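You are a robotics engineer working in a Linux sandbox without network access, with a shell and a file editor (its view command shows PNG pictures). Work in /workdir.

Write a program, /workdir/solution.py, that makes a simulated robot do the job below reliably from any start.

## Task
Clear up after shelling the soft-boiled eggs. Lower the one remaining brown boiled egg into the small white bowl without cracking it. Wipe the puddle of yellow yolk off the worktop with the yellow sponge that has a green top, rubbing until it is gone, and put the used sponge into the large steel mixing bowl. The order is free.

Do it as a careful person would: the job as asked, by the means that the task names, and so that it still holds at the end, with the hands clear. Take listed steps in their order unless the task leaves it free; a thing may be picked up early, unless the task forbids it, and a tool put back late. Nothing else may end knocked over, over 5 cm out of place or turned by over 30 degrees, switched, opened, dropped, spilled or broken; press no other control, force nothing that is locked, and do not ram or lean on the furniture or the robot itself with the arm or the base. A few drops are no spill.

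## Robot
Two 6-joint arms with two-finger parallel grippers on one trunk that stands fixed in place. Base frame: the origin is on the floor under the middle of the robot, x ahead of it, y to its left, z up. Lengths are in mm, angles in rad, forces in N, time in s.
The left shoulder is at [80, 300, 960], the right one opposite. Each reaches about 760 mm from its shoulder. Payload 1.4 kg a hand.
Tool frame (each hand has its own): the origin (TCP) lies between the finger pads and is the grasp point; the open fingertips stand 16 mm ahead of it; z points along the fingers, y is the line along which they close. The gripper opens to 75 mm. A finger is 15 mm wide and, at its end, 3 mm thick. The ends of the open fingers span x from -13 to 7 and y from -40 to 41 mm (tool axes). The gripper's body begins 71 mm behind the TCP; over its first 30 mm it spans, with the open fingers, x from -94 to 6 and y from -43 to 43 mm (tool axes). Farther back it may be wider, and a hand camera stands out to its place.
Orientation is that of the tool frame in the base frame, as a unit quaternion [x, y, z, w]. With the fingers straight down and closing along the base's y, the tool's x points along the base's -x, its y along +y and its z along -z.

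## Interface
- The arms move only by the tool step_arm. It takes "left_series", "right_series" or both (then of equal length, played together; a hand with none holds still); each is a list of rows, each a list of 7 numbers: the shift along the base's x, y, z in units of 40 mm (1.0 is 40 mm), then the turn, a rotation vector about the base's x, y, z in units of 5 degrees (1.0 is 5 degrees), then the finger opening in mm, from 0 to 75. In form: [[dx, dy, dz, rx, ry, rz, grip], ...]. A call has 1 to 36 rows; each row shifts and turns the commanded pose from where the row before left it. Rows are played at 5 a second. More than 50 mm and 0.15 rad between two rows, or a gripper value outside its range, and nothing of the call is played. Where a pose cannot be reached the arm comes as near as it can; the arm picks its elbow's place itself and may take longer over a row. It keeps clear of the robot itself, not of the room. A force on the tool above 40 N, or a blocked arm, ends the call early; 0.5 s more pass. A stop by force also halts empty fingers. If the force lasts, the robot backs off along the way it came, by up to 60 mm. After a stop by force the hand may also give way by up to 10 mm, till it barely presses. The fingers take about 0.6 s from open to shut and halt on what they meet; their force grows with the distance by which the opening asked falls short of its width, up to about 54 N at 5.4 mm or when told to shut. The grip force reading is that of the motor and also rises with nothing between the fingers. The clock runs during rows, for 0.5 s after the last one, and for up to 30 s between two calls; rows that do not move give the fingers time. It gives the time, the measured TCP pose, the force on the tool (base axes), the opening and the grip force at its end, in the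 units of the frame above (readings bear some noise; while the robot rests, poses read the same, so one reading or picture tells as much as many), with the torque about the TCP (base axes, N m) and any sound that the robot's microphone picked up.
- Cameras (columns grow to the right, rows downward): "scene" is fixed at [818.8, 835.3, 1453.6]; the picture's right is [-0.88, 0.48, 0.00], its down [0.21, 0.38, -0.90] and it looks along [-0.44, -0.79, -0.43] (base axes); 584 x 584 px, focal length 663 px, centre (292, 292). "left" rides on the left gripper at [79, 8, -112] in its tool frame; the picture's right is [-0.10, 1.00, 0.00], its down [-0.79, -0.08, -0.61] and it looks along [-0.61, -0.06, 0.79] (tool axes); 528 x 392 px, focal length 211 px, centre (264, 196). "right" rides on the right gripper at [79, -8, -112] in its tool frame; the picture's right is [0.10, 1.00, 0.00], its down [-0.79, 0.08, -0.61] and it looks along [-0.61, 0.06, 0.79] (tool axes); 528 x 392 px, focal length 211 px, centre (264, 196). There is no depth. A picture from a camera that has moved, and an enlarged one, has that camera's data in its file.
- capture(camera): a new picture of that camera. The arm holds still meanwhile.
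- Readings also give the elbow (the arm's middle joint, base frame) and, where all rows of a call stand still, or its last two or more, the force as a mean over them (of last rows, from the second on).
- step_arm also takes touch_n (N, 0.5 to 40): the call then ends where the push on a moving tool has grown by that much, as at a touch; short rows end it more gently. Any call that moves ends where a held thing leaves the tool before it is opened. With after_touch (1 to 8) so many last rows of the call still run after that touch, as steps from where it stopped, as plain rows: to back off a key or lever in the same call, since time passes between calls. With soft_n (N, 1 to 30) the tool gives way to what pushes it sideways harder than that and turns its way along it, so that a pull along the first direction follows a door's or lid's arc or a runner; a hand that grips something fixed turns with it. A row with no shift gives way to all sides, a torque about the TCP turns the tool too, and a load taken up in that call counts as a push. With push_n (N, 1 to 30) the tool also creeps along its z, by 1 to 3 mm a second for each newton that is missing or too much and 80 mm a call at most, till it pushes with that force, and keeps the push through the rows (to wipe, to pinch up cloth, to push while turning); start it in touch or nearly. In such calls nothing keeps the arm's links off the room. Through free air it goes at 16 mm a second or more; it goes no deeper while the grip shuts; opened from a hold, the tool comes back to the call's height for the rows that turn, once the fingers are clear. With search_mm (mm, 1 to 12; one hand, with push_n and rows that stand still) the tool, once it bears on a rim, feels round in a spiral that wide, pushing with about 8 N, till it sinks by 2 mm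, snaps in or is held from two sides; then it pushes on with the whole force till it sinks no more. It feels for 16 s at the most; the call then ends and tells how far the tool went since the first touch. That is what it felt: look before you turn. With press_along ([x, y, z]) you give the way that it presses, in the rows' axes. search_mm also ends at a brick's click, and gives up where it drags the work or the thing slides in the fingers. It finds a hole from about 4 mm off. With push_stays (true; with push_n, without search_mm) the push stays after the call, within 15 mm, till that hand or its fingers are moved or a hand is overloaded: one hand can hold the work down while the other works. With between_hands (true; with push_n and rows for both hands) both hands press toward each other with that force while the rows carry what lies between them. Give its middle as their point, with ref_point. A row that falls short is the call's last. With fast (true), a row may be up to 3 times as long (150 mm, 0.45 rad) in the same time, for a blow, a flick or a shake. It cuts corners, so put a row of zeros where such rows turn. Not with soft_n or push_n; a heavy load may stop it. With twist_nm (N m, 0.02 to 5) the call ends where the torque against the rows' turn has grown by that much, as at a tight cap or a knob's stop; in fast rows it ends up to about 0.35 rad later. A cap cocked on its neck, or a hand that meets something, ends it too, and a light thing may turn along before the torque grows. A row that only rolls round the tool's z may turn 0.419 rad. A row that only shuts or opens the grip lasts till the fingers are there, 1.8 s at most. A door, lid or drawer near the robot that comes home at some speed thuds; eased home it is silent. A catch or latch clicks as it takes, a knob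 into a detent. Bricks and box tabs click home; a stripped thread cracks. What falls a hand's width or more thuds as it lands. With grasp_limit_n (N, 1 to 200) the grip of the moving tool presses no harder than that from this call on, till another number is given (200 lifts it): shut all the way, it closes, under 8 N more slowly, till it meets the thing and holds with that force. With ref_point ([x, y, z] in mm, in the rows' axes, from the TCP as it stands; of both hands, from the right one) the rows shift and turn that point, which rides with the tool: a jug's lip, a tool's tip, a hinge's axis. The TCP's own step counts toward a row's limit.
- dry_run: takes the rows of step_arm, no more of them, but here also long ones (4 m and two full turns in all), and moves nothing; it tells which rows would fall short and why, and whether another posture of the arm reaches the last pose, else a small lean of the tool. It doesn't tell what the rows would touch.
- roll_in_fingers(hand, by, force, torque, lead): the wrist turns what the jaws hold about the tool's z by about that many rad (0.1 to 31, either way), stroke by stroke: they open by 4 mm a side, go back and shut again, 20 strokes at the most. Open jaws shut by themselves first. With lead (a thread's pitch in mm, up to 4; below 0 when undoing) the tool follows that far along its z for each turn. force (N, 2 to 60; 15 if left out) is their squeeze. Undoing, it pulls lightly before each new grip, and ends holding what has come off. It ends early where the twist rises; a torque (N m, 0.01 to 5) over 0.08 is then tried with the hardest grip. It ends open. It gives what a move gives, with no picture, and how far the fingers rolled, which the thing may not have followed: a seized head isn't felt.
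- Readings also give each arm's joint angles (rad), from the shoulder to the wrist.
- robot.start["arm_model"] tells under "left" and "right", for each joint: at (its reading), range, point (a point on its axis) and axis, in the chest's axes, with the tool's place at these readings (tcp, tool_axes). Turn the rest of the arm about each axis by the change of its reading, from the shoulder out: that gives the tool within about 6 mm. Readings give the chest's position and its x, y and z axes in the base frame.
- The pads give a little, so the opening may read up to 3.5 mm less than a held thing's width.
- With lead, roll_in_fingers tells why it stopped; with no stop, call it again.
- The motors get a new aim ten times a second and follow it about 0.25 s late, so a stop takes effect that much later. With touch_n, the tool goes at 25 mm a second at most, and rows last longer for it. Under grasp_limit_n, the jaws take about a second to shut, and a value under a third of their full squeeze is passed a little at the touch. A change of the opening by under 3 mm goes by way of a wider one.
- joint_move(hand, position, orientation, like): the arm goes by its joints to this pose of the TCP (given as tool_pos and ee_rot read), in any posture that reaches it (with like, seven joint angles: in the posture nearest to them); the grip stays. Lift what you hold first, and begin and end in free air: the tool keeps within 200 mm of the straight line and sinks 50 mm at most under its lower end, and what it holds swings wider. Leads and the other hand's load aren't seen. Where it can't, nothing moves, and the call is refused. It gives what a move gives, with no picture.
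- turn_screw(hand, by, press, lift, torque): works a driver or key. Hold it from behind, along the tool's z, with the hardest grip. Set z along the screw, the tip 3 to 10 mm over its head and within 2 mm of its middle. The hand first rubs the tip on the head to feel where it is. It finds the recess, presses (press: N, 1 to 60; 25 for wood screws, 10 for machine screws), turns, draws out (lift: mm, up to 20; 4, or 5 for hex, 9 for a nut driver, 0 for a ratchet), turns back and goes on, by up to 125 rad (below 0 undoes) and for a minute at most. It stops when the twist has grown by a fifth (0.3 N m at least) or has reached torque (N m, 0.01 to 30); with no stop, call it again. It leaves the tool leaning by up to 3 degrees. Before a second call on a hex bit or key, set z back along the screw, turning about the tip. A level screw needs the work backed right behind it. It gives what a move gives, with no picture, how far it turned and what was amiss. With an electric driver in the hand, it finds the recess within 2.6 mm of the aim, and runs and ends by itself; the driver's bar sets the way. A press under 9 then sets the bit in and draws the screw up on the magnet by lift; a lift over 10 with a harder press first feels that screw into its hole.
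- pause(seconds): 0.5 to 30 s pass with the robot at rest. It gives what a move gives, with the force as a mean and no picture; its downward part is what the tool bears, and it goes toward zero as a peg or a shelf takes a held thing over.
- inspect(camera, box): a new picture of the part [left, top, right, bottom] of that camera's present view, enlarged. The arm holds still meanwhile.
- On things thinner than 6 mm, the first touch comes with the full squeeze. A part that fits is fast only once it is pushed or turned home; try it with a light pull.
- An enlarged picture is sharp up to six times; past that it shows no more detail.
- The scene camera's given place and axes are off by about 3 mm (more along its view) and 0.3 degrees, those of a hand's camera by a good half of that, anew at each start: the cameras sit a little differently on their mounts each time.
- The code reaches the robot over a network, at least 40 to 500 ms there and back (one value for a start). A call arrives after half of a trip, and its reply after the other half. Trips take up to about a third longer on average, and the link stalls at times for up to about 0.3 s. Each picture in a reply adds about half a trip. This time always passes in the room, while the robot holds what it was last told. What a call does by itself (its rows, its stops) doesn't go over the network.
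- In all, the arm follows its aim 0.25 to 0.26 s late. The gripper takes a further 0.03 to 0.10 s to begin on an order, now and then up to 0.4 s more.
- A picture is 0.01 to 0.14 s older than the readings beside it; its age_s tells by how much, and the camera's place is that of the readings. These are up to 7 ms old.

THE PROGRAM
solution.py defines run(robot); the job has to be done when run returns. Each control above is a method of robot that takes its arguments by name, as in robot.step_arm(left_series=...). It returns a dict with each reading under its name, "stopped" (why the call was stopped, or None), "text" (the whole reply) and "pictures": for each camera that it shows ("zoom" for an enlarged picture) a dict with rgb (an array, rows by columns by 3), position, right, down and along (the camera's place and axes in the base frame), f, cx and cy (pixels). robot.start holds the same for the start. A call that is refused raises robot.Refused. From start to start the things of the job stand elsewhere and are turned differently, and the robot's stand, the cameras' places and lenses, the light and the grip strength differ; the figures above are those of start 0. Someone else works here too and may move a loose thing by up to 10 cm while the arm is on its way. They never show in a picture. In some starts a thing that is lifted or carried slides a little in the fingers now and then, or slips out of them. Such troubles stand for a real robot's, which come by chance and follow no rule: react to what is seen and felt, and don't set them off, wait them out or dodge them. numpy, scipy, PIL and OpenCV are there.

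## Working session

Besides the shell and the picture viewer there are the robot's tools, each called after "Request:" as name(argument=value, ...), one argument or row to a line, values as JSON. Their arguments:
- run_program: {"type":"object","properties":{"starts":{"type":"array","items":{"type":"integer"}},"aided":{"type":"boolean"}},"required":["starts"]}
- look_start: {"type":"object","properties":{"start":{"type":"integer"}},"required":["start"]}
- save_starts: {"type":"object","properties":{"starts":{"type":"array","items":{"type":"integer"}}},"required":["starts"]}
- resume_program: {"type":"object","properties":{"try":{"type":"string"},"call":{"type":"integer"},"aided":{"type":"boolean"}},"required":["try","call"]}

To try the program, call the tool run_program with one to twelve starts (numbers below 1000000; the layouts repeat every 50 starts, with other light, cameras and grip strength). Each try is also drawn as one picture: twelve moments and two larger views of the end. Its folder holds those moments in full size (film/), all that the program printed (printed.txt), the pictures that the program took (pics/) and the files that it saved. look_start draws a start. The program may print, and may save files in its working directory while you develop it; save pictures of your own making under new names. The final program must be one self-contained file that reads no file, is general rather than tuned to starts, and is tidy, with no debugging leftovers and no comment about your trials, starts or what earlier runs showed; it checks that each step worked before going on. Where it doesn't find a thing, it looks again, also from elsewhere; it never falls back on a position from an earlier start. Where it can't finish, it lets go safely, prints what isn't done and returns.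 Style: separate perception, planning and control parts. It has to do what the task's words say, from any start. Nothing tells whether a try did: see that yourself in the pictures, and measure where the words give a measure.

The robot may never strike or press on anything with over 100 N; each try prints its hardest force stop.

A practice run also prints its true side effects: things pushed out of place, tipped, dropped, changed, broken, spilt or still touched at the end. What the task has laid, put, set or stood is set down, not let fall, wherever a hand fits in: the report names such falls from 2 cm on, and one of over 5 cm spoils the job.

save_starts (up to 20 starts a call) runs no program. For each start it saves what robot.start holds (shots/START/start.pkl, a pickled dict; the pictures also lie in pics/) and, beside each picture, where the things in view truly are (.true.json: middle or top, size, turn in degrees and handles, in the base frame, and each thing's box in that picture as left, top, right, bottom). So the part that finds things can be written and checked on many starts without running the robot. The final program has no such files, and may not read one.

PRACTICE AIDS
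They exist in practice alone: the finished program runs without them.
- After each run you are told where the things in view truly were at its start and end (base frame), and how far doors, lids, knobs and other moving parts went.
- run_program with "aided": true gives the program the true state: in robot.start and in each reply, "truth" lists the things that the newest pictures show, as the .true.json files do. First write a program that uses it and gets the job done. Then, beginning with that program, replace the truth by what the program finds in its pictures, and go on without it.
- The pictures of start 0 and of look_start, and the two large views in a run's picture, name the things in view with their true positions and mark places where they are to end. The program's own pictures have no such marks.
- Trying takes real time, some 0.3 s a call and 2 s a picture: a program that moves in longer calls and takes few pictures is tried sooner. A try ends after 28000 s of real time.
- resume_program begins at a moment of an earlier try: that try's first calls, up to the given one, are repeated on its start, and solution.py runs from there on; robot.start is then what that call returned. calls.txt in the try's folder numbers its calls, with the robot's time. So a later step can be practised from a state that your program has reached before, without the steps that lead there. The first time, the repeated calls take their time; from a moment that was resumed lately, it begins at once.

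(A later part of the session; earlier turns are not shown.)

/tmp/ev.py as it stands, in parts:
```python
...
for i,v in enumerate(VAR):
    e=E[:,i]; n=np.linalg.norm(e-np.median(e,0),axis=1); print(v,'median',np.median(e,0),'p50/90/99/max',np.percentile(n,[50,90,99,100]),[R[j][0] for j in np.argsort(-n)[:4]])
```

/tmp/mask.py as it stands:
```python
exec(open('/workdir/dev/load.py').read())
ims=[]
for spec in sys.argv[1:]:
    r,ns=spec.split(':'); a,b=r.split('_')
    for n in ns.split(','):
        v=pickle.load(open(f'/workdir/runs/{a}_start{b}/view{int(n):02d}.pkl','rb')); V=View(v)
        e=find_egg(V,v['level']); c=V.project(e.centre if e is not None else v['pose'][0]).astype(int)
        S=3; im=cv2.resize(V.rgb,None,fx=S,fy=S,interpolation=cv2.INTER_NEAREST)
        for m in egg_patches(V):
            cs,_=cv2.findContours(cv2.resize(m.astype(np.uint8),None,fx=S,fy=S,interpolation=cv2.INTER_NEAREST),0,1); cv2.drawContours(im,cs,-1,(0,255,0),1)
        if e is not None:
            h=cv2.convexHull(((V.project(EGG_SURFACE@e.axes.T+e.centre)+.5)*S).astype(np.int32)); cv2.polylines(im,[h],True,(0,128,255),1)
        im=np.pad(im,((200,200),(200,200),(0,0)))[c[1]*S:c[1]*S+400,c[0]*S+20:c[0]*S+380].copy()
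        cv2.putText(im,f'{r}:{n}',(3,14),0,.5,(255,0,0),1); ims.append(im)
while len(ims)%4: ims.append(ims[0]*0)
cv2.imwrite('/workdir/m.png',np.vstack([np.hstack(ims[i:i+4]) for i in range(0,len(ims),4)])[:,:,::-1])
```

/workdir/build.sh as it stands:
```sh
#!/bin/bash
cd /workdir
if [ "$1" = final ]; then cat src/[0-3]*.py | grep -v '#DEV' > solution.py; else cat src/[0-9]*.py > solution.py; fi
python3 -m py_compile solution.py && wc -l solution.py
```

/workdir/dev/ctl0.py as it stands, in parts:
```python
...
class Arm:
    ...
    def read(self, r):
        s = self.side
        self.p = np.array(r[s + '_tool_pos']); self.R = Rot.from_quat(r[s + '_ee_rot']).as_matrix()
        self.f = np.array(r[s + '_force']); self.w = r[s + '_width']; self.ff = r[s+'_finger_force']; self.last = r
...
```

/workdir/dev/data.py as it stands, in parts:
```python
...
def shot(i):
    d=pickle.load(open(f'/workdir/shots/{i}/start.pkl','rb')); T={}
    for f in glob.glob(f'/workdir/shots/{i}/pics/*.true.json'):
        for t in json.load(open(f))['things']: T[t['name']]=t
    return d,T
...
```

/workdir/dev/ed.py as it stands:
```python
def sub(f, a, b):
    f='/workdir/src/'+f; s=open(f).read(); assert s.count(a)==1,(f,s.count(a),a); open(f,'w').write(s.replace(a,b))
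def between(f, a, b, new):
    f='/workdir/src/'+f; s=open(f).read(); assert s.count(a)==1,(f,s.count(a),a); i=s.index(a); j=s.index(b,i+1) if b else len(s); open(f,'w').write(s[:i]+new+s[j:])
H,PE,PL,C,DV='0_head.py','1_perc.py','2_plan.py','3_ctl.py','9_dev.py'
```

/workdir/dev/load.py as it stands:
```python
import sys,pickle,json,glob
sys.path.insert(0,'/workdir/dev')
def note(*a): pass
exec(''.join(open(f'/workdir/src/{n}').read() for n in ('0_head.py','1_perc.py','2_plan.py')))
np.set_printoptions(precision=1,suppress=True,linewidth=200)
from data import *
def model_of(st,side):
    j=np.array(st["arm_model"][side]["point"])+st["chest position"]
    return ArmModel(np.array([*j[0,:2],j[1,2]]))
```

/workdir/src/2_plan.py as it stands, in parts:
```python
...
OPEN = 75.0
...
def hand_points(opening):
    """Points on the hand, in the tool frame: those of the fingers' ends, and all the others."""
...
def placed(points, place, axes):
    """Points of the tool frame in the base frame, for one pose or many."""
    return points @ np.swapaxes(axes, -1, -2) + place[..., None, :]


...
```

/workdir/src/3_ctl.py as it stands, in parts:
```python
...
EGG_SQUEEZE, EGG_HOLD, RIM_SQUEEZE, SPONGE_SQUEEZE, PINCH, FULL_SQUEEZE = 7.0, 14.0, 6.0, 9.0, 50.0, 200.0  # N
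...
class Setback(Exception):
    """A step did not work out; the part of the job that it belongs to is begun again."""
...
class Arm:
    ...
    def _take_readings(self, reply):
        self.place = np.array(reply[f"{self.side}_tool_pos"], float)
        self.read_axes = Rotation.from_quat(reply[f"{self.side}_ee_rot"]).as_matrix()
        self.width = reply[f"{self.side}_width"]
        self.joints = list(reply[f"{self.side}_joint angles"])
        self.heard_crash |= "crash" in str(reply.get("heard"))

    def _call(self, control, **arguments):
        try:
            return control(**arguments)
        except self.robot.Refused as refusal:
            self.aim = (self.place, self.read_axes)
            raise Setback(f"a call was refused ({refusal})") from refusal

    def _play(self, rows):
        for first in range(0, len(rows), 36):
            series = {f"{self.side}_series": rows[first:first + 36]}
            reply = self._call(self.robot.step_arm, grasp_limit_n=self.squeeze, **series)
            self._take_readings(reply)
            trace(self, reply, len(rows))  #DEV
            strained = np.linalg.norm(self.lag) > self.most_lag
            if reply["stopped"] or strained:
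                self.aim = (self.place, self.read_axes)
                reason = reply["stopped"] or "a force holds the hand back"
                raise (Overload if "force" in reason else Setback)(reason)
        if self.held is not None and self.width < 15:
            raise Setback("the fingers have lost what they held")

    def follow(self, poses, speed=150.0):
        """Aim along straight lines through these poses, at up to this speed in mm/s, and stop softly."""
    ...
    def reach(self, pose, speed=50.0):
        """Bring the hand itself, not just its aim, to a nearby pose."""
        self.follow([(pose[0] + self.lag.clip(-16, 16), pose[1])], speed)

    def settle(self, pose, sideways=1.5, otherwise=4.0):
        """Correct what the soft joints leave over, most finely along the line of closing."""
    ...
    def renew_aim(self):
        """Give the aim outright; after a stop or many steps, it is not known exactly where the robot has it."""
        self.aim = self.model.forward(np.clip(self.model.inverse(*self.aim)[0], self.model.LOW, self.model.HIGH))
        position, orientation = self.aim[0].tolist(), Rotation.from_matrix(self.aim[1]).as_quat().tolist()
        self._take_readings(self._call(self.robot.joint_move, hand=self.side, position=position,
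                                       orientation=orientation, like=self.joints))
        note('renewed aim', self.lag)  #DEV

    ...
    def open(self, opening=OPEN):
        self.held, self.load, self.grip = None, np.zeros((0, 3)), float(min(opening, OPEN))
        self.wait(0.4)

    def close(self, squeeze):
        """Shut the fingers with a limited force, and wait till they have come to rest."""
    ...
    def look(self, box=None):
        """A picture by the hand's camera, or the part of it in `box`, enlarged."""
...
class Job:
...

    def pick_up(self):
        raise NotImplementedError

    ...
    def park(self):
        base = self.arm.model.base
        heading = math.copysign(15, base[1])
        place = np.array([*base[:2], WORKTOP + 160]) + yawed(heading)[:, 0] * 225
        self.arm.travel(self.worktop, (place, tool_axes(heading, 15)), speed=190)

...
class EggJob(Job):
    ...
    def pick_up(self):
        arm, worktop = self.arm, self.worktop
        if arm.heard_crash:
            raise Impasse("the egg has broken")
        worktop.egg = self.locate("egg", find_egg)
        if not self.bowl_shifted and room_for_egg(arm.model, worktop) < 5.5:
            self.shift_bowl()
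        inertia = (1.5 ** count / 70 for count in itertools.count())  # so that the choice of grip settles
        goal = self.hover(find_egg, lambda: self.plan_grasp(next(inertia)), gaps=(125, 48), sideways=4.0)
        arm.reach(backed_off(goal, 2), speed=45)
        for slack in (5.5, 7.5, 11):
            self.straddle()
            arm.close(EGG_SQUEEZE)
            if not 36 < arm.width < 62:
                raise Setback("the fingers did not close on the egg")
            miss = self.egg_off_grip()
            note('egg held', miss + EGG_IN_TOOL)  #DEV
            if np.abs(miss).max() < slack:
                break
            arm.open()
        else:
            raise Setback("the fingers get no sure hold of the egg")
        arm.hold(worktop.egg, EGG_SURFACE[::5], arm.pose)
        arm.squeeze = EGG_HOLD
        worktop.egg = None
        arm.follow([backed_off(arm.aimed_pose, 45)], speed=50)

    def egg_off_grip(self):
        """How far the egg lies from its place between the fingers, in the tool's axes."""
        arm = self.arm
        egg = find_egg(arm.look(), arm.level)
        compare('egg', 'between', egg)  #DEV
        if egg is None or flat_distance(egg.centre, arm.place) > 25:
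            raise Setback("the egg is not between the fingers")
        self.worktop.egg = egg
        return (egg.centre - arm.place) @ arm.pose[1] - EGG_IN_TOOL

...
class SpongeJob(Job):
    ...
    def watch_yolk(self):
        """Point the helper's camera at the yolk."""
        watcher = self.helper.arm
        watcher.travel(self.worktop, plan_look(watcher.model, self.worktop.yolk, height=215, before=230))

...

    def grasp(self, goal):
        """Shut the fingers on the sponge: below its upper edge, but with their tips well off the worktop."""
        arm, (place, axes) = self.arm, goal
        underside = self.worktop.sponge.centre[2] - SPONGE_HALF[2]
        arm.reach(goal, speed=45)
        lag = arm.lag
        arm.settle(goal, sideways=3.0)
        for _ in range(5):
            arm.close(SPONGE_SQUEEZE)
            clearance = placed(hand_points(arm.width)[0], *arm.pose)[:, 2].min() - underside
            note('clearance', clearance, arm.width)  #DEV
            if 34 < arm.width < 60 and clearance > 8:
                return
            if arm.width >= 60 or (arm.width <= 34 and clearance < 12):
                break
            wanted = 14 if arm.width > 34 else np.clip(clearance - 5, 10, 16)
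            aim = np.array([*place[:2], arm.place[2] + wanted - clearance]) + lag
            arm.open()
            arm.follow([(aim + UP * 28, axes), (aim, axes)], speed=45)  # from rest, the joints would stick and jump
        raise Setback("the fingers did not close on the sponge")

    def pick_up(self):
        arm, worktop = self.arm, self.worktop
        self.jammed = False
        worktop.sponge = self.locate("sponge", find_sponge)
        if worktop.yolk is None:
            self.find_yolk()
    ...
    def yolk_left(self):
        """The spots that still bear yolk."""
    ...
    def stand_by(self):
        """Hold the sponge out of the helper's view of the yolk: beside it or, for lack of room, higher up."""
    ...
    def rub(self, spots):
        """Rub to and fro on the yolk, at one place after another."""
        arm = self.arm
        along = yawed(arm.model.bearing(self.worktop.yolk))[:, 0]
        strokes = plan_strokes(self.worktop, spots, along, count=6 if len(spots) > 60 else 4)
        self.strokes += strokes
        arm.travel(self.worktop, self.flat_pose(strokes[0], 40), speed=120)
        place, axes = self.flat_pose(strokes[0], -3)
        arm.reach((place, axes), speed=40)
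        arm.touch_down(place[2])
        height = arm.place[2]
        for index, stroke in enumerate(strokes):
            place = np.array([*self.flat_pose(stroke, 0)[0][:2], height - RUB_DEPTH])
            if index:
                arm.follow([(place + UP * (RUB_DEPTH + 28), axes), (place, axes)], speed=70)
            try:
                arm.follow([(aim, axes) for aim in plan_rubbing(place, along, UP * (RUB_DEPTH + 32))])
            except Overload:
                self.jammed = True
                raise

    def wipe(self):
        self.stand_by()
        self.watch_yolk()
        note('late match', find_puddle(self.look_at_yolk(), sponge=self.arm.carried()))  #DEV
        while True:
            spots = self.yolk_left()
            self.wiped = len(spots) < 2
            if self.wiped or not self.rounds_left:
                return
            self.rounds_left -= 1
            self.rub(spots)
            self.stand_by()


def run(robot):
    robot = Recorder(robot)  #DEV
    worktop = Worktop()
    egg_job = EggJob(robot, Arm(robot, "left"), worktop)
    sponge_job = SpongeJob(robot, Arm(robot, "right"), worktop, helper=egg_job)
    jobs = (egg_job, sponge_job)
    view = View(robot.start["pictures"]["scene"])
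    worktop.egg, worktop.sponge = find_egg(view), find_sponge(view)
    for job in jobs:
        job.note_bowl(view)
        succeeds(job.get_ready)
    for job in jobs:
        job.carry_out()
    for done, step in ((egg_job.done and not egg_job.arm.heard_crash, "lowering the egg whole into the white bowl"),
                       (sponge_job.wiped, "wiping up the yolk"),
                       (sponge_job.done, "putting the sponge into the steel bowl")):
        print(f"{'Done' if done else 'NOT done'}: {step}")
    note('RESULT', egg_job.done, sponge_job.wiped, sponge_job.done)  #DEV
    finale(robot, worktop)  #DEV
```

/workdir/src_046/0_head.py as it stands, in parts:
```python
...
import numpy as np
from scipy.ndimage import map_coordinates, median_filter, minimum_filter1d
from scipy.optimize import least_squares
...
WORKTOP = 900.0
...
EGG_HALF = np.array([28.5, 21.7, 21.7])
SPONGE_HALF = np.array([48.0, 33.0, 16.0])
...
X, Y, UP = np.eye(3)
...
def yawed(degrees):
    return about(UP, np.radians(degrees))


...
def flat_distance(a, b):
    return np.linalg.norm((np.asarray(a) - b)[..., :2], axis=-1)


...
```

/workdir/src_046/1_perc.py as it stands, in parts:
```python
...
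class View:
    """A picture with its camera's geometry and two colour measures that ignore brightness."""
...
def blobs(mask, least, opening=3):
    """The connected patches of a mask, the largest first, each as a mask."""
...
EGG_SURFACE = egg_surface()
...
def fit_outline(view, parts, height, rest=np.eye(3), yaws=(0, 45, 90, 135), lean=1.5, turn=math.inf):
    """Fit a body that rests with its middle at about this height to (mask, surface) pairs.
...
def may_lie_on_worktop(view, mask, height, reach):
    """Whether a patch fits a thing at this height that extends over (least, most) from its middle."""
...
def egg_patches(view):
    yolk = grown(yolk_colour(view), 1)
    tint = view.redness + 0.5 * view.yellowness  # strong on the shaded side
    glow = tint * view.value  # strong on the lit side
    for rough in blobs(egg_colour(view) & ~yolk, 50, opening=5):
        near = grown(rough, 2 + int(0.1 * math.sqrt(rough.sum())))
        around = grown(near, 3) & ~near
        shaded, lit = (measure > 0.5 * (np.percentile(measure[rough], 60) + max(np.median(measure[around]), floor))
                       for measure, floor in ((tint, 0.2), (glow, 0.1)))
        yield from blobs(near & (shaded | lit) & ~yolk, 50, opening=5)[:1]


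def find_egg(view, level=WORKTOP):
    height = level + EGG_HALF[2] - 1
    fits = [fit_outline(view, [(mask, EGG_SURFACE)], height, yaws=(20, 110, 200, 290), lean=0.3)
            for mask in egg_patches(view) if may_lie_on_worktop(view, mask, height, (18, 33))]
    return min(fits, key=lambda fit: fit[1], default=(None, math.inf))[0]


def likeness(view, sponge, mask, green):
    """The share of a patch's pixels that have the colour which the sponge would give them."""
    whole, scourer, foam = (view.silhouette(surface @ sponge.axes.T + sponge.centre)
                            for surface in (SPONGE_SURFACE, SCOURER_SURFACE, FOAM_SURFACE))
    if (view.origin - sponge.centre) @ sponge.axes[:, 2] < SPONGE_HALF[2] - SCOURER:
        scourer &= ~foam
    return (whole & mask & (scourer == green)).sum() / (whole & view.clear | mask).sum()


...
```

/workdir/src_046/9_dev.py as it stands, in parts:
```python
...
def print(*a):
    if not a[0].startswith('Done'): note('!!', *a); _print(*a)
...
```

```bash
cd /workdir && cat > /tmp/e.py <<'EOF'
exec(open('/workdir/dev/ed.py').read())
sub(H,'import map_coordinates,','import binary_fill_holes, map_coordinates,')
sub(PE,'''        yield from blobs(near & (shaded | lit) & ~yolk, 50, opening=5)[:1]
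''','''        for patch in blobs(near & (shaded | lit) & ~yolk, 50, opening=5)[:1]:
            rounded = blobs(binary_fill_holes(patch), 50, opening=1 + 2 * int(0.25 * math.sqrt(patch.sum())))
            yield rounded[0] if rounded else patch  # without its mirror image in the worktop
''')
between(PE,'def find_egg(','def likeness(','''def find_egg(view, level=WORKTOP, known=None):
    """The egg. From low down, its outline does not tell how it is turned; that is then taken from `known`."""
    height = level + EGG_HALF[2] - 1
    turned = dict(yaws=(20, 110, 200, 290)) if known is None else dict(rest=yawed(known.yaw), yaws=(0,), turn=6.0)
    fits = [fit_outline(view, [(mask, EGG_SURFACE)], height, lean=0.3, **turned)
            for mask in egg_patches(view) if may_lie_on_worktop(view, mask, height, (18, 33))]
    return min(fits, key=lambda fit: fit[1], default=(None, math.inf))[0]


''')
sub(C,'egg = find_egg(arm.look(), arm.level)','egg = find_egg(arm.look(), arm.level, self.worktop.egg)')
between(C,'    def grasp(self, goal):','    def pick_up(self):','''    def grasp(self, goal):
        """Shut the fingers on the sponge: below its upper edge, but with their tips well off the worktop."""
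        arm, (place, axes) = self.arm, goal
        underside = self.worktop.sponge.centre[2] - SPONGE_HALF[2]
        least, most = 9.0, 20.0
        arm.reach(goal, speed=45)
        lag = arm.lag
        arm.settle(goal, sideways=3.0)
        for slack in (0, 0, 1, 2, 3):
            clearance = placed(hand_points(OPEN)[0], *arm.pose)[:, 2].min() - underside
            note('clearance', clearance)  #DEV
            if least - slack < clearance < most + slack:
                arm.close(SPONGE_SQUEEZE)
                note('clearance closed', placed(hand_points(arm.width)[0], *arm.pose)[:, 2].min() - underside, arm.width)  #DEV
                if 34 < arm.width < 60:
                    return
                if not 20 < arm.width < 60 or clearance < 13:
                    break
                arm.open()  # only its upper edge was pinched
                most = clearance - 3
            aim = np.array([*place[:2], arm.place[2] + (least + most) / 2 - clearance]) + lag
            arm.follow([(aim + UP * 28, axes), (aim, axes)], speed=45)  # from rest, the joints would stick and jump
            lag = (lag + arm.lag.clip(-14, 14)) / 2
        raise Setback("the fingers did not close on the sponge")

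''')
between(C,'        self._take_readings(self._call(self.robot.joint_move','        note(\'renewed aim\'','''        reply = self._call(self.robot.joint_move, hand=self.side, position=position, orientation=orientation,
                           like=self.joints)
        self._take_readings(reply)
        self._check_progress(reply)
''')
between(C,'''            strained = np.linalg.norm(self.lag) > self.most_lag''','''        if self.held is not None and self.width < 15:''','''            self._check_progress(reply)
''')
sub(C,'''    def _play(self, rows):
''','''    def _check_progress(self, reply):
        if reply["stopped"] or np.linalg.norm(self.lag) > self.most_lag:
            self.aim = (self.place, self.read_axes)
            reason = reply["stopped"] or "a force holds the hand back"
            raise (Overload if "force" in reason else Setback)(reason)

    def _play(self, rows):
''')
sub(C,'''        self.strokes += strokes
''','''        self.strokes += strokes
        if flat_distance(strokes, self.helper.arm.place).min() < 165:
            self.helper.park()
''')
between(C,'    def wipe(self):','\n\ndef run(robot)','''    def wipe(self):
        while True:
            self.stand_by()
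            self.watch_yolk()
            spots = self.yolk_left()
            self.wiped = len(spots) < 2
            if self.wiped or not self.rounds_left:
                return
            self.rounds_left -= 1
            self.rub(spots)
''')
EOF
python3 /tmp/e.py && ./build.sh && sed -i 's/>=27\]/>=27 and "029_start24" not in f]/; s/^VAR=.*/VAR=[(0,None),(.25,6)]/' /tmp/ev.py && OMP_NUM_THREADS=1 OPENBLAS_NUM_THREADS=1 python3 /tmp/ev.py; cat > /tmp/sc.py <<'EOF'
exec(open('/workdir/dev/load.py').read())
E=[]
for i in range(40):
    d,T=shot(i); e=find_egg(View(d['pictures']['scene']))
    E.append(flat_distance(e.centre,np.array(T['boiled egg']['centre'])) if e else -1)
print(np.array(E).round())
EOF
python3 /tmp/sc.py
```

```text
1912 solution.py
343
(0, None) median [-0.1 -0.5  3.3] p50/90/99/max [ 1.6  5.7 27.1 30.7] ['047_start622:8', '047_start622:17', '047_start622:15', '047_start622:18']
(0.25, 6) median [-0.2 -0.4  3.3] p50/90/99/max [ 1.3  2.9 19.4 26.9] ['035_start159:4', '035_start159:3', '035_start159:6', '035_start159:5']
[ 2.  7.  4.  4.  4.  8. 27.  4.  5.  7. 11.  2.  7.  2. 10.  2.  6. 16.  4. 11.  7. 10. 10. 12.  8. 14. 17.  9.  6. 12.  8. 15.  4.  2. 14.  9.  8.  4.  5. 15.]
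```

```bash
cd /workdir && grep -E "see egg|egg in tool|egg held|^!!" runs/035_start159/log.txt | head -24; sed -i 's/\[:4\]\])/[:14]])/; s/\[R\[j\]\[0\] for j/[(R[j][0].replace("start",""),round(n[j])) for j/' /tmp/ev.py;  OMP_NUM_THREADS=1 OPENBLAS_NUM_THREADS=1 python3 /tmp/ev.py | tail -1; python3 /tmp/mask.py 035_159:0,1,2,3 047_622:7,8,15,17
```

```text
  see egg locate [563.7  84.2 922.6] -49 err [ 3.7 -2.8  2.6] 21
  see egg stage 0 [557.9  88.  921.3] 114 err [-2.1  1.   1.3] 4
  see egg stage 1 [557.1  93.7 919.8] 110 err [-2.9  6.7 -0.2] 0
  see egg stage 1 [556.6  94.3 920.4] 111 err [-3.4  7.3  0.4] 1
  see egg between [555.9  91.8 918.8] 111 err [-4.1  4.8 -1.2] 1
egg in tool [ 5.  -5.  22.3]
  see egg between [555.5  91.9 917.9] 112 err [-4.5  4.9 -2.1] 2
egg in tool [ 2.2 -2.  10.1]
  see egg between [555.8  90.8 917.9] 111 err [-4.2  3.8 -2.1] 1
egg in tool [-3.1 -0.2  5.3]
  see egg between [556.3  86.2 917.8] -73 err [-2.7  1.2 -2.2] -6
egg held [-6.9 -3.   7. ]
(0.25, 6) median [-0.2 -0.4  3.3] p50/90/99/max [ 1.3  2.9 19.4 26.9] [('035_159:4', 27), ('035_159:3', 27), ('035_159:6', 26), ('035_159:5', 26), ('047_622:17', 10), ('034_24:3', 6), ('034_24:13', 6), ('027_24:9', 5), ('034_24:4', 5), ('047_622:7', 5), ('027_34:4', 4), ('047_622:15', 4), ('047_623:7', 4), ('029_36:5', 4)]
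```

View /workdir/m.png

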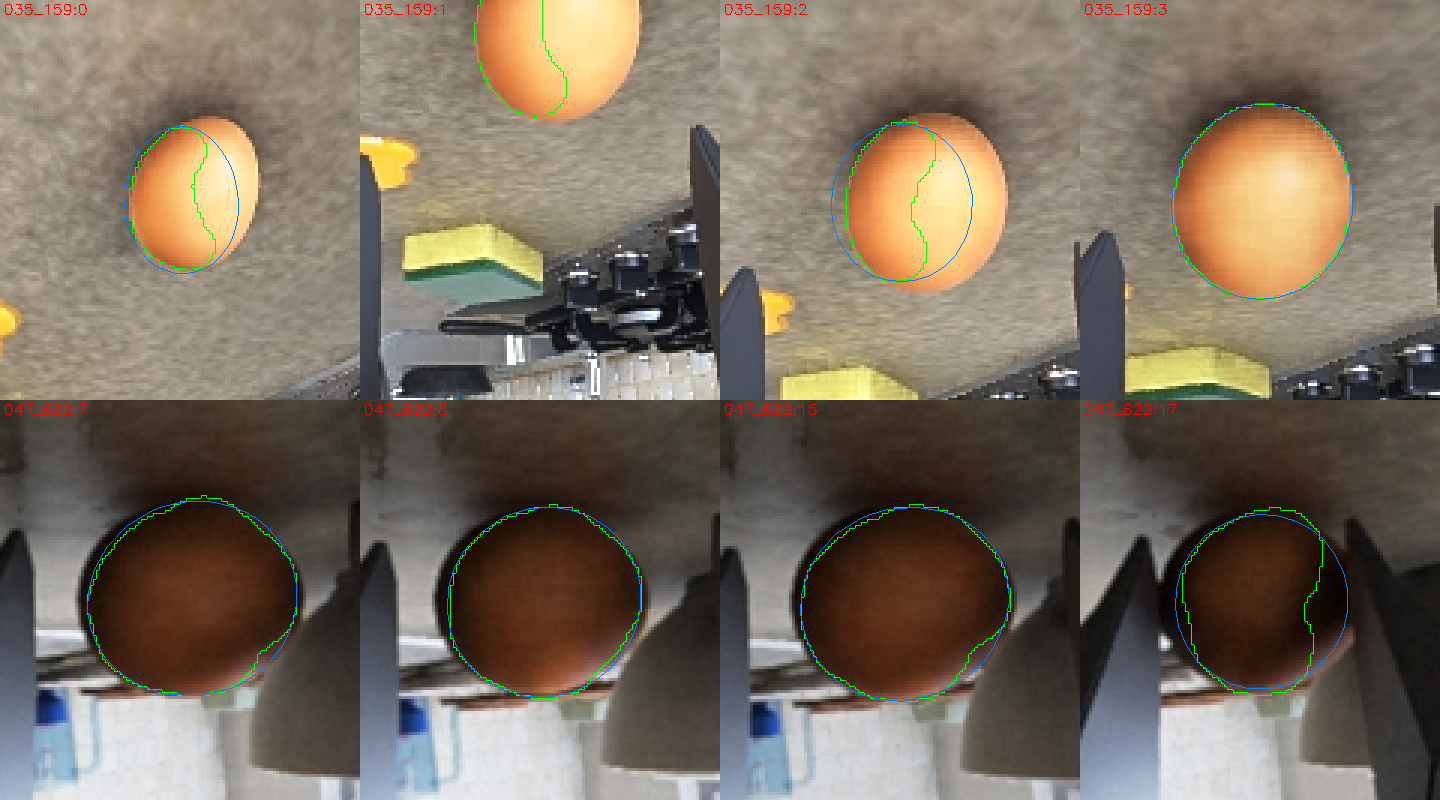

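```bash
cd /workdir && cat > /tmp/e.py <<'EOF'
exec(open('/workdir/dev/ed.py').read())
between(PE,'            rounded = blobs(binary_fill_holes','\n\ndef find_egg(','''            yield patch
            neck = 1 + 2 * int(0.25 * math.sqrt(patch.sum()))  # by which its mirror image in the worktop may hang on
            yield from blobs(binary_fill_holes(patch), 0.8 * patch.sum(), opening=neck)
''')
EOF
python3 /tmp/e.py && ./build.sh && cat > /tmp/ev2.py <<'EOF'
exec(open('/workdir/dev/load.py').read())
import os,re
from multiprocessing import Pool
cv2.setNumThreads(1)
def job(d):
    out=[]; hov=[]; kn=None
    L=open(d+'/log.txt').read().split('\n')
    for i,l in enumerate(L):
        if not l.startswith('  view'): continue
        n,tag=l.split()[1:3]
        if tag not in('hover','egg_off_grip'): continue
        if not os.path.exists(f'{d}/view{int(n):02d}.pkl'): break
        v=pickle.load(open(f'{d}/view{int(n):02d}.pkl','rb'))
        if v['side']!='left' or 'boiled egg' not in v['truth']: break
        t=np.array(v['truth']['boiled egg']['centre'])
        if t[2]<0: break
        nm=d.split('/')[-1].replace('start','')+':'+n
        if tag=='hover':
            kn=find_egg(View(v),v['level']); e0=None if kn is None else kn.centre-t
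            m=re.search(r'stage \d \[(.*?)\]',L[i+1])
            if m: hov.append((np.linalg.norm(kn.centre-np.array(m.group(1).split(),float)) if kn else 99,nm))
            continue
        if e0 is None: continue
        e=find_egg(View(v),v['level'],kn); kn=e or kn
        out.append((nm,((e.centre-t)-e0)@v['pose'][1] if e else np.full(3,50.)))
    return out,hov
ds=[os.path.dirname(f) for f in sorted(glob.glob('/workdir/runs/0*/log.txt')) if int(f.split('/')[3][:3])>=27 and '029_start24' not in f]
with Pool(2) as p: RR=p.map(job,ds)
R=sum([r[0] for r in RR],[]); Hh=sorted(sum([r[1] for r in RR],[]),reverse=True)
e=np.array([r[1] for r in R]); n=np.linalg.norm(e-np.median(e,0),axis=1); print(len(e),np.median(e,0),np.percentile(n,[50,90,99,100]),[(R[j][0],round(n[j])) for j in np.argsort(-n)[:10]])
print('hover change',[(round(a,1),b) for a,b in Hh[:6]])
EOF
OMP_NUM_THREADS=1 OPENBLAS_NUM_THREADS=1 python3 /tmp/ev2.py; python3 /tmp/sc.py
```

```text
1913 solution.py
343 [-0.2 -0.4  3.3] [ 1.4  3.   7.9 10.8] [('047_622:19', 11), ('047_622:20', 9), ('034_24:3', 9), ('034_24:4', 8), ('047_622:17', 8), ('034_24:13', 7), ('047_622:18', 7), ('034_24:5', 6), ('047_622:21', 6), ('047_622:9', 6)]
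hover change [(np.float64(1.5), '034_24:7'), (np.float64(1.1), '039_427:7'), (np.float64(1.1), '027_24:4'), (np.float64(1.0), '039_406:0'), (np.float64(1.0), '041_502:3'), (np.float64(1.0), '039_427:22')]
[ 2.  7.  4.  4.  3.  4. 20.  4.  5.  7.  9.  2.  7.  2. 10.  1.  6. 16.  4. 11.  7. 11. 10.  7.  8. 12. 17.  9.  6. 12.  7. 14.  4.  2. 14.  8.  8.  5.  5. 15.]
```

Request:
run_program(
  starts=[660,622,671,678,679,681,682,683,685,686,687,688],
  aided=true,
)

```text
start 660: the program ran to its end; ended at 755 s after 285 calls; force stops 0; side effects: none; picture: runs/050_start660/film.png
truly, at the start (base frame, mm): boiled egg middle [560.0, 187.0, 920.0], turned -70.0 degrees; cereal bowl middle [530.0, 389.0, 934.0], turned 84.0 degrees; sponge middle [635.0, -62.0, 916.0]; steel mixing bowl middle [597.0, -368.0, 950.0], turned -84.0 degrees; back right burner knob middle [769.0, -117.0, 916.0], turned to 0.0 degrees (shut 0.0, open 150.0); front right burner knob middle [769.0, -51.0, 916.0], turned to 0.0 degrees (shut 0.0, open 150.0)
truly, at the end (base frame, mm): boiled egg middle [538.0, 391.0, 928.0], turned -14.0 degrees; cereal bowl middle [530.0, 389.0, 934.0], turned 84.0 degrees; sponge middle [592.0, -342.0, 927.0]; steel mixing bowl middle [601.0, -342.0, 950.0], turned -85.0 degrees
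truly, parts that move: back right burner knob turns from 0 (shut) to 150 (open) degrees: 0 at the start, 0 to 0 on the way, 0 at the end; front right burner knob turns from 0 (shut) to 150 (open) degrees: 0 at the start, 0 to 0 on the way, 0 at the end; back left burner knob turns from 0 (shut) to 150 (open) degrees: 0 at the start, 0 to 0 on the way, 0 at the end; front left burner knob turns from 0 (shut) to 150 (open) degrees: 0 at the start, 0 to 0 on the way, 0 at the end; middle burner knob turns from 0 (shut) to 150 (open) degrees: 0 at the start, 0 to 0 on the way, 0 at the end; top wide unit pan drawer slides from 0 (shut) to 660 (open) mm: 0 at the start, 0 to 0 on the way, 0 at the end; second narrow unit drawer slides from 0 (shut) to 660 (open) mm: 0 at the start, 0 to 0 on the way, 0 at the end
RESULT True True True

start 622: the program ran to its end; ended at 237 s after 105 calls; force stops 0; side effects: none; picture: runs/050_start622/film.png
truly, at the start (base frame, mm): boiled egg middle [560.0, 187.0, 920.0], turned -70.0 degrees; cereal bowl middle [535.0, 349.0, 934.0], turned 93.0 degrees; sponge middle [517.0, -87.0, 916.0]; steel mixing bowl middle [598.0, -382.0, 950.0], turned 91.0 degrees; back right burner knob middle [769.0, -117.0, 916.0], turned to 0.0 degrees (shut 0.0, open 150.0)
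truly, at the end (base frame, mm): boiled egg middle [536.0, 352.0, 928.0], turned -11.0 degrees; cereal bowl middle [535.0, 349.0, 934.0], turned 93.0 degrees; sponge middle [588.0, -384.0, 927.0]; steel mixing bowl middle [598.0, -382.0, 950.0], turned 91.0 degrees
truly, parts that move: back right burner knob turns from 0 (shut) to 150 (open) degrees: 0 at the start, 0 to 0 on the way, 0 at the end; back left burner knob turns from 0 (shut) to 150 (open) degrees: 0 at the start, 0 to 0 on the way, 0 at the end; front left burner knob turns from 0 (shut) to 150 (open) degrees: 0 at the start, 0 to 0 on the way, 0 at the end; middle burner knob turns from 0 (shut) to 150 (open) degrees: 0 at the start, 0 to 0 on the way, 0 at the end; front right burner knob turns from 0 (shut) to 150 (open) degrees: 0 at the start, 0 to 0 on the way, 0 at the end; top narrow unit drawer slides from 0 (shut) to 660 (open) mm: 0 at the start, 0 to 0 on the way, 0 at the end; top wide unit pan drawer slides from 0 (shut) to 660 (open) mm: 0 at the start, 0 to 0 on the way, 0 at the end; second narrow unit drawer slides from 0 (shut) to 660 (open) mm: 0 at the start, 0 to 0 on the way, 0 at the end
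RESULT True True True

start 671: the program ran to its end; ended at 443 s after 143 calls; force stops 0; side effects: none; picture: runs/050_start671/film.png
truly, at the start (base frame, mm): boiled egg middle [410.0, 187.0, 920.0], turned -70.0 degrees; cereal bowl middle [491.0, 384.0, 934.0], turned 176.0 degrees; sponge middle [522.0, -55.0, 916.0]; steel mixing bowl middle [409.0, -369.0, 950.0], turned -125.0 degrees; back left burner knob middle [619.0, 147.0, 916.0], turned to 0.0 degrees (shut 0.0, open 150.0); front left burner knob middle [619.0, 81.0, 916.0], turned to 0.0 degrees (shut 0.0, open 150.0); middle burner knob middle [619.0, 15.0, 916.0], turned to 0.0 degrees (shut 0.0, open 150.0)
truly, at the end (base frame, mm): boiled egg middle [500.0, 385.0, 928.0], turned 5.0 degrees; cereal bowl middle [491.0, 384.0, 934.0], turned 176.0 degrees; sponge middle [406.0, -369.0, 924.0]; steel mixing bowl middle [409.0, -369.0, 950.0], turned -125.0 degrees; back left burner knob middle [619.0, 147.0, 916.0], turned to 0.0 degrees (shut 0.0, open 150.0); back right burner knob middle [619.0, -117.0, 916.0], turned to 0.0 degrees (shut 0.0, open 150.0)
truly, parts that move: back left burner knob turns from 0 (shut) to 150 (open) degrees: 0 at the start, 0 to 0 on the way, 0 at the end; front left burner knob turns from 0 (shut) to 150 (open) degrees: 0 at the start, 0 to 0 on the way, 0 at the end; middle burner knob turns from 0 (shut) to 150 (open) degrees: 0 at the start, 0 to 0 on the way, 0 at the end; back right burner knob turns from 0 (shut) to 150 (open) degrees: 0 at the start, 0 to 0 on the way, 0 at the end; front right burner knob turns from 0 (shut) to 150 (open) degrees: 0 at the start, 0 to 0 on the way, 0 at the end; top narrow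 unit drawer slides from 0 (shut) to 660 (open) mm: 0 at the start, 0 to 0 on the way, 0 at the end; top wide unit pan drawer slides from 0 (shut) to 660 (open) mm: 0 at the start, 0 to 0 on the way, 0 at the end; kitchen timer dial turns from 0 (shut) to 355 (open) degrees: 0 at the start, 0 to 0 on the way, 0 at the end
RESULT True True True

start 678: the program ran to its end; ended at 508 s after 175 calls; force stops 0; side effects: none; picture: runs/050_start678/film.png
truly, at the start (base frame, mm): boiled egg middle [460.0, 187.0, 920.0], turned -70.0 degrees; cereal bowl middle [512.0, 402.0, 934.0], turned -160.0 degrees; sponge middle [498.0, -76.0, 916.0]; steel mixing bowl middle [518.0, -327.0, 950.0], turned 83.0 degrees; back left burner knob middle [669.0, 147.0, 916.0], turned to 0.0 degrees (shut 0.0, open 150.0); back right burner knob middle [669.0, -117.0, 916.0], turned to 0.0 degrees (shut 0.0, open 150.0); front left burner knob middle [669.0, 81.0, 916.0], turned to 0.0 degrees (shut 0.0, open 150.0); top narrow unit drawer middle [690.0, 475.0, 778.0], slid to 0.0 (shut 0.0, open 660.0); front right burner knob middle [669.0, -51.0, 916.0], turned to 0.0 degrees (shut 0.0, open 150.0); top wide unit pan drawer middle [686.0, -85.0, 775.0], slid to 0.0 (shut 0.0, open 660.0)
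truly, at the end (base frame, mm): boiled egg middle [522.0, 408.0, 928.0], turned 1.0 degrees; cereal bowl middle [512.0, 402.0, 934.0], turned -160.0 degrees; sponge middle [454.0, -317.0, 924.0]; steel mixing bowl middle [453.0, -314.0, 950.0], turned 83.0 degrees
truly, parts that move: back left burner knob turns from 0 (shut) to 150 (open) degrees: 0 at the start, 0 to 0 on the way, 0 at the end; back right burner knob turns from 0 (shut) to 150 (open) degrees: 0 at the start, 0 to 0 on the way, 0 at the end; front left burner knob turns from 0 (shut) to 150 (open) degrees: 0 at the start, 0 to 0 on the way, 0 at the end; top narrow unit drawer slides from 0 (shut) to 660 (open) mm: 0 at the start, 0 to 0 on the way, 0 at the end; front right burner knob turns from 0 (shut) to 150 (open) degrees: 0 at the start, 0 to 0 on the way, 0 at the end; top wide unit pan drawer slides from 0 (shut) to 660 (open) mm: 0 at the start, 0 to 0 on the way, 0 at the end; middle burner knob turns from 0 (shut) to 150 (open) degrees: 0 at the start, 0 to 0 on the way, 0 at the end
RESULT True True True

start 679: the program ran to its end; ended at 316 s after 128 calls; force stops 0; side effects: none; picture: runs/050_start679/film.png
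truly, at the start (base frame, mm): boiled egg middle [460.0, 187.0, 920.0], turned -70.0 degrees; cereal bowl middle [484.0, 393.0, 934.0], turned -22.0 degrees; sponge middle [512.0, -80.0, 916.0]; steel mixing bowl middle [489.0, -382.0, 950.0], turned 88.0 degrees; back right burner knob middle [669.0, -117.0, 916.0], turned to 0.0 degrees (shut 0.0, open 150.0); back left burner knob middle [669.0, 147.0, 916.0], turned to 0.0 degrees (shut 0.0, open 150.0); front right burner knob middle [669.0, -51.0, 916.0], turned to 0.0 degrees (shut 0.0, open 150.0); front left burner knob middle [669.0, 81.0, 916.0], turned to 0.0 degrees (shut 0.0, open 150.0); top wide unit pan drawer middle [686.0, -85.0, 775.0], slid to 0.0 (shut 0.0, open 660.0); top narrow unit drawer middle [690.0, 475.0, 778.0], slid to 0.0 (shut 0.0, open 660.0)
truly, at the end (base frame, mm): boiled egg middle [493.0, 395.0, 928.0], turned 3.0 degrees; cereal bowl middle [484.0, 393.0, 934.0], turned -22.0 degrees; sponge middle [485.0, -382.0, 924.0]; steel mixing bowl middle [489.0, -382.0, 950.0], turned 88.0 degrees
truly, parts that move: back right burner knob turns from 0 (shut) to 150 (open) degrees: 0 at the start, 0 to 0 on the way, 0 at the end; back left burner knob turns from 0 (shut) to 150 (open) degrees: 0 at the start, 0 to 0 on the way, 0 at the end; front right burner knob turns from 0 (shut) to 150 (open) degrees: 0 at the start, 0 to 0 on the way, 0 at the end; front left burner knob turns from 0 (shut) to 150 (open) degrees: 0 at the start, 0 to 0 on the way, 0 at the end; top wide unit pan drawer slides from 0 (shut) to 660 (open) mm: 0 at the start, 0 to 0 on the way, 0 at the end; top narrow unit drawer slides from 0 (shut) to 660 (open) mm: 0 at the start, 0 to 0 on the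 way, 0 at the end; middle burner knob turns from 0 (shut) to 150 (open) degrees: 0 at the start, 0 to 0 on the way, 0 at the end; second narrow unit drawer slides from 0 (shut) to 660 (open) mm: 0 at the start, 0 to 0 on the way, 0 at the end
RESULT True True True

start 681: the program ran to its end; ended at 382 s after 147 calls; force stops 0; side effects: none; picture: runs/050_start681/film.png
truly, at the start (base frame, mm): boiled egg middle [560.0, 87.0, 920.0], turned -70.0 degrees; cereal bowl middle [564.0, 289.0, 934.0], turned 131.0 degrees; sponge middle [639.0, -176.0, 916.0]; steel mixing bowl middle [562.0, -465.0, 950.0], turned -152.0 degrees; back right burner knob middle [769.0, -217.0, 916.0], turned to 0.0 degrees (shut 0.0, open 150.0); front right burner knob middle [769.0, -151.0, 916.0], turned to 0.0 degrees (shut 0.0, open 150.0); top wide unit pan drawer middle [786.0, -185.0, 775.0], slid to 0.0 (shut 0.0, open 660.0); middle burner knob middle [769.0, -85.0, 916.0], turned to 0.0 degrees (shut 0.0, open 150.0)
truly, at the end (base frame, mm): boiled egg middle [571.0, 292.0, 928.0], turned -15.0 degrees; cereal bowl middle [564.0, 289.0, 934.0], turned 131.0 degrees; sponge middle [556.0, -465.0, 925.0]; steel mixing bowl middle [562.0, -465.0, 950.0], turned -151.0 degrees
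truly, parts that move: back right burner knob turns from 0 (shut) to 150 (open) degrees: 0 at the start, 0 to 0 on the way, 0 at the end; front right burner knob turns from 0 (shut) to 150 (open) degrees: 0 at the start, 0 to 0 on the way, 0 at the end; top wide unit pan drawer slides from 0 (shut) to 660 (open) mm: 0 at the start, 0 to 0 on the way, 0 at the end; middle burner knob turns from 0 (shut) to 150 (open) degrees: 0 at the start, 0 to 0 on the way, 0 at the end; back left burner knob turns from 0 (shut) to 150 (open) degrees: 0 at the start, 0 to 0 on the way, 0 at the end; front left burner knob turns from 0 (shut) to 150 (open) degrees: 0 at the start, 0 to 0 on the way, 0 at the end; top narrow unit drawer slides from 0 (shut) to 660 (open) mm: 0 at the start, 0 to 0 on the way, 0 at the end; second narrow unit drawer slides from 0 (shut) to 660 (open) mm: 0 at the start, 0 to 0 on the way, 0 at the end
RESULT True True True

start 682: the program ran to its end; ended at 340 s after 129 calls; force stops 0; side effects: none; picture: runs/050_start682/film.png
truly, at the start (base frame, mm): boiled egg middle [460.0, 87.0, 920.0], turned -70.0 degrees; cereal bowl middle [542.0, 320.0, 934.0], turned -169.0 degrees; sponge middle [492.0, -182.0, 916.0]; steel mixing bowl middle [477.0, -399.0, 950.0], turned 88.0 degrees; back right burner knob middle [669.0, -217.0, 916.0], turned to 0.0 degrees (shut 0.0, open 150.0); front right burner knob middle [669.0, -151.0, 916.0], turned to 0.0 degrees (shut 0.0, open 150.0); middle burner knob middle [669.0, -85.0, 916.0], turned to 0.0 degrees (shut 0.0, open 150.0); top narrow unit drawer middle [690.0, 375.0, 778.0], slid to 0.0 (shut 0.0, open 660.0); top wide unit pan drawer middle [686.0, -185.0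, 775.0], slid to 0.0 (shut 0.0, open 660.0); front left burner knob middle [669.0, -19.0, 916.0], turned to 0.0 degrees (shut 0.0, open 150.0); back left burner knob middle [669.0, 47.0, 916.0], turned to 0.0 degrees (shut 0.0, open 150.0)
truly, at the end (base frame, mm): boiled egg middle [553.0, 337.0, 928.0], turned -90.0 degrees; cereal bowl middle [542.0, 320.0, 934.0], turned -169.0 degrees; sponge middle [477.0, -401.0, 925.0]; steel mixing bowl middle [477.0, -399.0, 950.0], turned 88.0 degrees; back right burner knob middle [669.0, -217.0, 916.0], turned to 0.0 degrees (shut 0.0, open 150.0)
truly, parts that move: back right burner knob turns from 0 (shut) to 150 (open) degrees: 0 at the start, 0 to 0 on the way, 0 at the end; front right burner knob turns from 0 (shut) to 150 (open) degrees: 0 at the start, 0 to 0 on the way, 0 at the end; middle burner knob turns from 0 (shut) to 150 (open) degrees: 0 at the start, 0 to 0 on the way, 0 at the end; top narrow unit drawer slides from 0 (shut) to 660 (open) mm: 0 at the start, 0 to 0 on the way, 0 at the end; top wide unit pan drawer slides from 0 (shut) to 660 (open) mm: 0 at the start, 0 to 0 on the way, 0 at the end; front left burner knob turns from 0 (shut) to 150 (open) degrees: 0 at the start, 0 to 0 on the way, 0 at the end; back left burner knob turns from 0 (shut) to 150 (open) degrees: 0 at the start, 0 to 0 on the way, 0 at the end; second narrow unit drawer slides from 0 (shut) to 660 (open) mm: 0 at the start, 0 to 0 on the way, 0 at the end
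RESULT True True True

start 683: the program ran to its end; ended at 329 s after 138 calls; force stops 0; side effects: none; picture: runs/050_start683/film.png
truly, at the start (base frame, mm): boiled egg middle [610.0, 137.0, 920.0], turned -70.0 degrees; cereal bowl middle [621.0, 355.0, 934.0], turned -111.0 degrees; sponge middle [540.0, -127.0, 916.0]; steel mixing bowl middle [662.0, -338.0, 950.0], turned 3.0 degrees; back right burner knob middle [819.0, -167.0, 916.0], turned to 0.0 degrees (shut 0.0, open 150.0)
truly, at the end (base frame, mm): boiled egg middle [635.0, 360.0, 928.0], turned 0.0 degrees; cereal bowl middle [621.0, 355.0, 934.0], turned -111.0 degrees; sponge middle [657.0, -337.0, 925.0]; steel mixing bowl middle [662.0, -338.0, 950.0], turned 3.0 degrees
truly, parts that move: back right burner knob turns from 0 (shut) to 150 (open) degrees: 0 at the start, 0 to 0 on the way, 0 at the end; back left burner knob turns from 0 (shut) to 150 (open) degrees: 0 at the start, 0 to 0 on the way, 0 at the end; front left burner knob turns from 0 (shut) to 150 (open) degrees: 0 at the start, 0 to 0 on the way, 0 at the end; middle burner knob turns from 0 (shut) to 150 (open) degrees: 0 at the start, 0 to 0 on the way, 0 at the end; front right burner knob turns from 0 (shut) to 150 (open) degrees: 0 at the start, 0 to 0 on the way, 0 at the end; top wide unit pan drawer slides from 0 (shut) to 660 (open) mm: 0 at the start, 0 to 0 on the way, 0 at the end; second narrow unit drawer slides from 0 (shut) to 660 (open) mm: 0 at the start, 0 to 0 on the way, 0 at the end
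RESULT True True True

start 685: the program ran to its end; ended at 318 s after 123 calls; force stops 0; side effects: none; picture: runs/050_start685/film.png
truly, at the start (base frame, mm): boiled egg middle [560.0, 87.0, 920.0], turned -70.0 degrees; cereal bowl middle [583.0, 255.0, 934.0], turned 71.0 degrees; sponge middle [669.0, -132.0, 916.0]; steel mixing bowl middle [617.0, -428.0, 950.0], turned 169.0 degrees; back right burner knob middle [769.0, -217.0, 916.0], turned to 0.0 degrees (shut 0.0, open 150.0); front right burner knob middle [769.0, -151.0, 916.0], turned to 0.0 degrees (shut 0.0, open 150.0); top narrow unit drawer middle [790.0, 375.0, 778.0], slid to 0.0 (shut 0.0, open 660.0); top wide unit pan drawer middle [786.0, -185.0, 775.0], slid to 0.0 (shut 0.0, open 660.0); middle burner knob middle [769.0, -85.0, 916.0], turned to 0.0 degrees (shut 0.0, open 150.0)
truly, at the end (base frame, mm): boiled egg middle [576.0, 253.0, 928.0], turned 15.0 degrees; cereal bowl middle [583.0, 257.0, 934.0], turned 71.0 degrees; sponge middle [614.0, -428.0, 925.0]; steel mixing bowl middle [617.0, -428.0, 950.0], turned 169.0 degrees
truly, parts that move: back right burner knob turns from 0 (shut) to 150 (open) degrees: 0 at the start, 0 to 0 on the way, 0 at the end; front right burner knob turns from 0 (shut) to 150 (open) degrees: 0 at the start, 0 to 0 on the way, 0 at the end; top narrow unit drawer slides from 0 (shut) to 660 (open) mm: 0 at the start, 0 to 0 on the way, 0 at the end; top wide unit pan drawer slides from 0 (shut) to 660 (open) mm: 0 at the start, 0 to 0 on the way, 0 at the end; middle burner knob turns from 0 (shut) to 150 (open) degrees: 0 at the start, 0 to 0 on the way, 0 at the end; back left burner knob turns from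 0 (shut) to 150 (open) degrees: 0 at the start, 0 to 0 on the way, 0 at the end; front left burner knob turns from 0 (shut) to 150 (open) degrees: 0 at the start, 0 to 0 on the way, 0 at the end; second narrow unit drawer slides from 0 (shut) to 660 (open) mm: 0 at the start, 0 to 0 on the way, 0 at the end
RESULT True True True

start 686: the program ran to its end; ended at 321 s after 137 calls; force stops 0; side effects: none; picture: runs/050_start686/film.png
truly, at the start (base frame, mm): boiled egg middle [510.0, 137.0, 920.0], turned -70.0 degrees; cereal bowl middle [547.0, 371.0, 934.0], turned 40.0 degrees; sponge middle [611.0, -115.0, 916.0]; steel mixing bowl middle [508.0, -342.0, 950.0], turned 96.0 degrees; back right burner knob middle [719.0, -167.0, 916.0], turned to 0.0 degrees (shut 0.0, open 150.0)
truly, at the end (base frame, mm): boiled egg middle [555.0, 377.0, 928.0], turned 4.0 degrees; cereal bowl middle [547.0, 371.0, 934.0], turned 40.0 degrees; sponge middle [504.0, -346.0, 925.0]; steel mixing bowl middle [508.0, -342.0, 950.0], turned 96.0 degrees
truly, parts that move: back right burner knob turns from 0 (shut) to 150 (open) degrees: 0 at the start, 0 to 0 on the way, 0 at the end; back left burner knob turns from 0 (shut) to 150 (open) degrees: 0 at the start, 0 to 0 on the way, 0 at the end; front left burner knob turns from 0 (shut) to 150 (open) degrees: 0 at the start, 0 to 0 on the way, 0 at the end; middle burner knob turns from 0 (shut) to 150 (open) degrees: 0 at the start, 0 to 0 on the way, 0 at the end; front right burner knob turns from 0 (shut) to 150 (open) degrees: 0 at the start, 0 to 0 on the way, 0 at the end; top narrow unit drawer slides from 0 (shut) to 660 (open) mm: 0 at the start, 0 to 0 on the way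, 0 at the end; top wide unit pan drawer slides from 0 (shut) to 660 (open) mm: 0 at the start, 0 to 0 on the way, 0 at the end; second narrow unit drawer slides from 0 (shut) to 660 (open) mm: 0 at the start, 0 to 0 on the way, 0 at the end
RESULT True True True

start 687: the program ran to its end; ended at 485 s after 177 calls; force stops 0; side effects: none; picture: runs/050_start687/film.png
truly, at the start (base frame, mm): boiled egg middle [460.0, 187.0, 920.0], turned -70.0 degrees; cereal bowl middle [506.0, 347.0, 934.0], turned 105.0 degrees; sponge middle [509.0, -104.0, 916.0]; steel mixing bowl middle [502.0, -398.0, 950.0], turned 90.0 degrees; back left burner knob middle [669.0, 147.0, 916.0], turned to 0.0 degrees (shut 0.0, open 150.0); back right burner knob middle [669.0, -117.0, 916.0], turned to 0.0 degrees (shut 0.0, open 150.0); front left burner knob middle [669.0, 81.0, 916.0], turned to 0.0 degrees (shut 0.0, open 150.0); top narrow unit drawer middle [690.0, 475.0, 778.0], slid to 0.0 (shut 0.0, open 660.0); front right burner knob middle [669.0, -51.0, 916.0], turned to 0.0 degrees (shut 0.0, open 150.0)
truly, at the end (base frame, mm): boiled egg middle [510.0, 351.0, 928.0], turned 2.0 degrees; cereal bowl middle [506.0, 347.0, 934.0], turned 105.0 degrees; sponge middle [501.0, -401.0, 925.0]; steel mixing bowl middle [502.0, -398.0, 950.0], turned 90.0 degrees
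truly, parts that move: back left burner knob turns from 0 (shut) to 150 (open) degrees: 0 at the start, 0 to 0 on the way, 0 at the end; back right burner knob turns from 0 (shut) to 150 (open) degrees: 0 at the start, 0 to 0 on the way, 0 at the end; front left burner knob turns from 0 (shut) to 150 (open) degrees: 0 at the start, 0 to 0 on the way, 0 at the end; top narrow unit drawer slides from 0 (shut) to 660 (open) mm: 0 at the start, 0 to 0 on the way, 0 at the end; front right burner knob turns from 0 (shut) to 150 (open) degrees: 0 at the start, 0 to 0 on the way, 0 at the end; middle burner knob turns from 0 (shut) to 150 (open) degrees: 0 at the start, 0 to 0 on the way, 0 at the end; top wide unit pan drawer slides from 0 (shut) to 660 (open) mm: 0 at the start, 0 to 0 on the way, 0 at the end
RESULT True True True

start 688: the program ran to its end; ended at 302 s after 128 calls; force stops 0; side effects: none; picture: runs/050_start688/film.png
truly, at the start (base frame, mm): boiled egg middle [560.0, 187.0, 920.0], turned -70.0 degrees; cereal bowl middle [609.0, 368.0, 934.0], turned 62.0 degrees; sponge middle [530.0, -75.0, 916.0]; steel mixing bowl middle [566.0, -313.0, 950.0], turned -114.0 degrees; back left burner knob middle [769.0, 147.0, 916.0], turned to 0.0 degrees (shut 0.0, open 150.0); front left burner knob middle [769.0, 81.0, 916.0], turned to 0.0 degrees (shut 0.0, open 150.0); top narrow unit drawer middle [790.0, 475.0, 778.0], slid to 0.0 (shut 0.0, open 660.0)
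truly, at the end (base frame, mm): boiled egg middle [625.0, 375.0, 928.0], turned -2.0 degrees; cereal bowl middle [609.0, 368.0, 934.0], turned 62.0 degrees; sponge middle [561.0, -317.0, 925.0]; steel mixing bowl middle [566.0, -313.0, 950.0], turned -114.0 degrees
truly, parts that move: back left burner knob turns from 0 (shut) to 150 (open) degrees: 0 at the start, 0 to 0 on the way, 0 at the end; front left burner knob turns from 0 (shut) to 150 (open) degrees: 0 at the start, 0 to 0 on the way, 0 at the end; top narrow unit drawer slides from 0 (shut) to 660 (open) mm: 0 at the start, 0 to 0 on the way, 0 at the end; middle burner knob turns from 0 (shut) to 150 (open) degrees: 0 at the start, 0 to 0 on the way, 0 at the end; front right burner knob turns from 0 (shut) to 150 (open) degrees: 0 at the start, 0 to 0 on the way, 0 at the end; back right burner knob turns from 0 (shut) to 150 (open) degrees: 0 at the start, 0 to 0 on the way, 0 at the end; top wide unit pan drawer slides from 0 (shut) to 660 (open) mm: 0 at the start, 0 to 0 on the way, 0 at the end; second narrow unit drawer slides from 0 (shut) to 660 (open) mm: 0 at the start, 0 to 0 on the way, 0 at the end
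RESULT True True True
```

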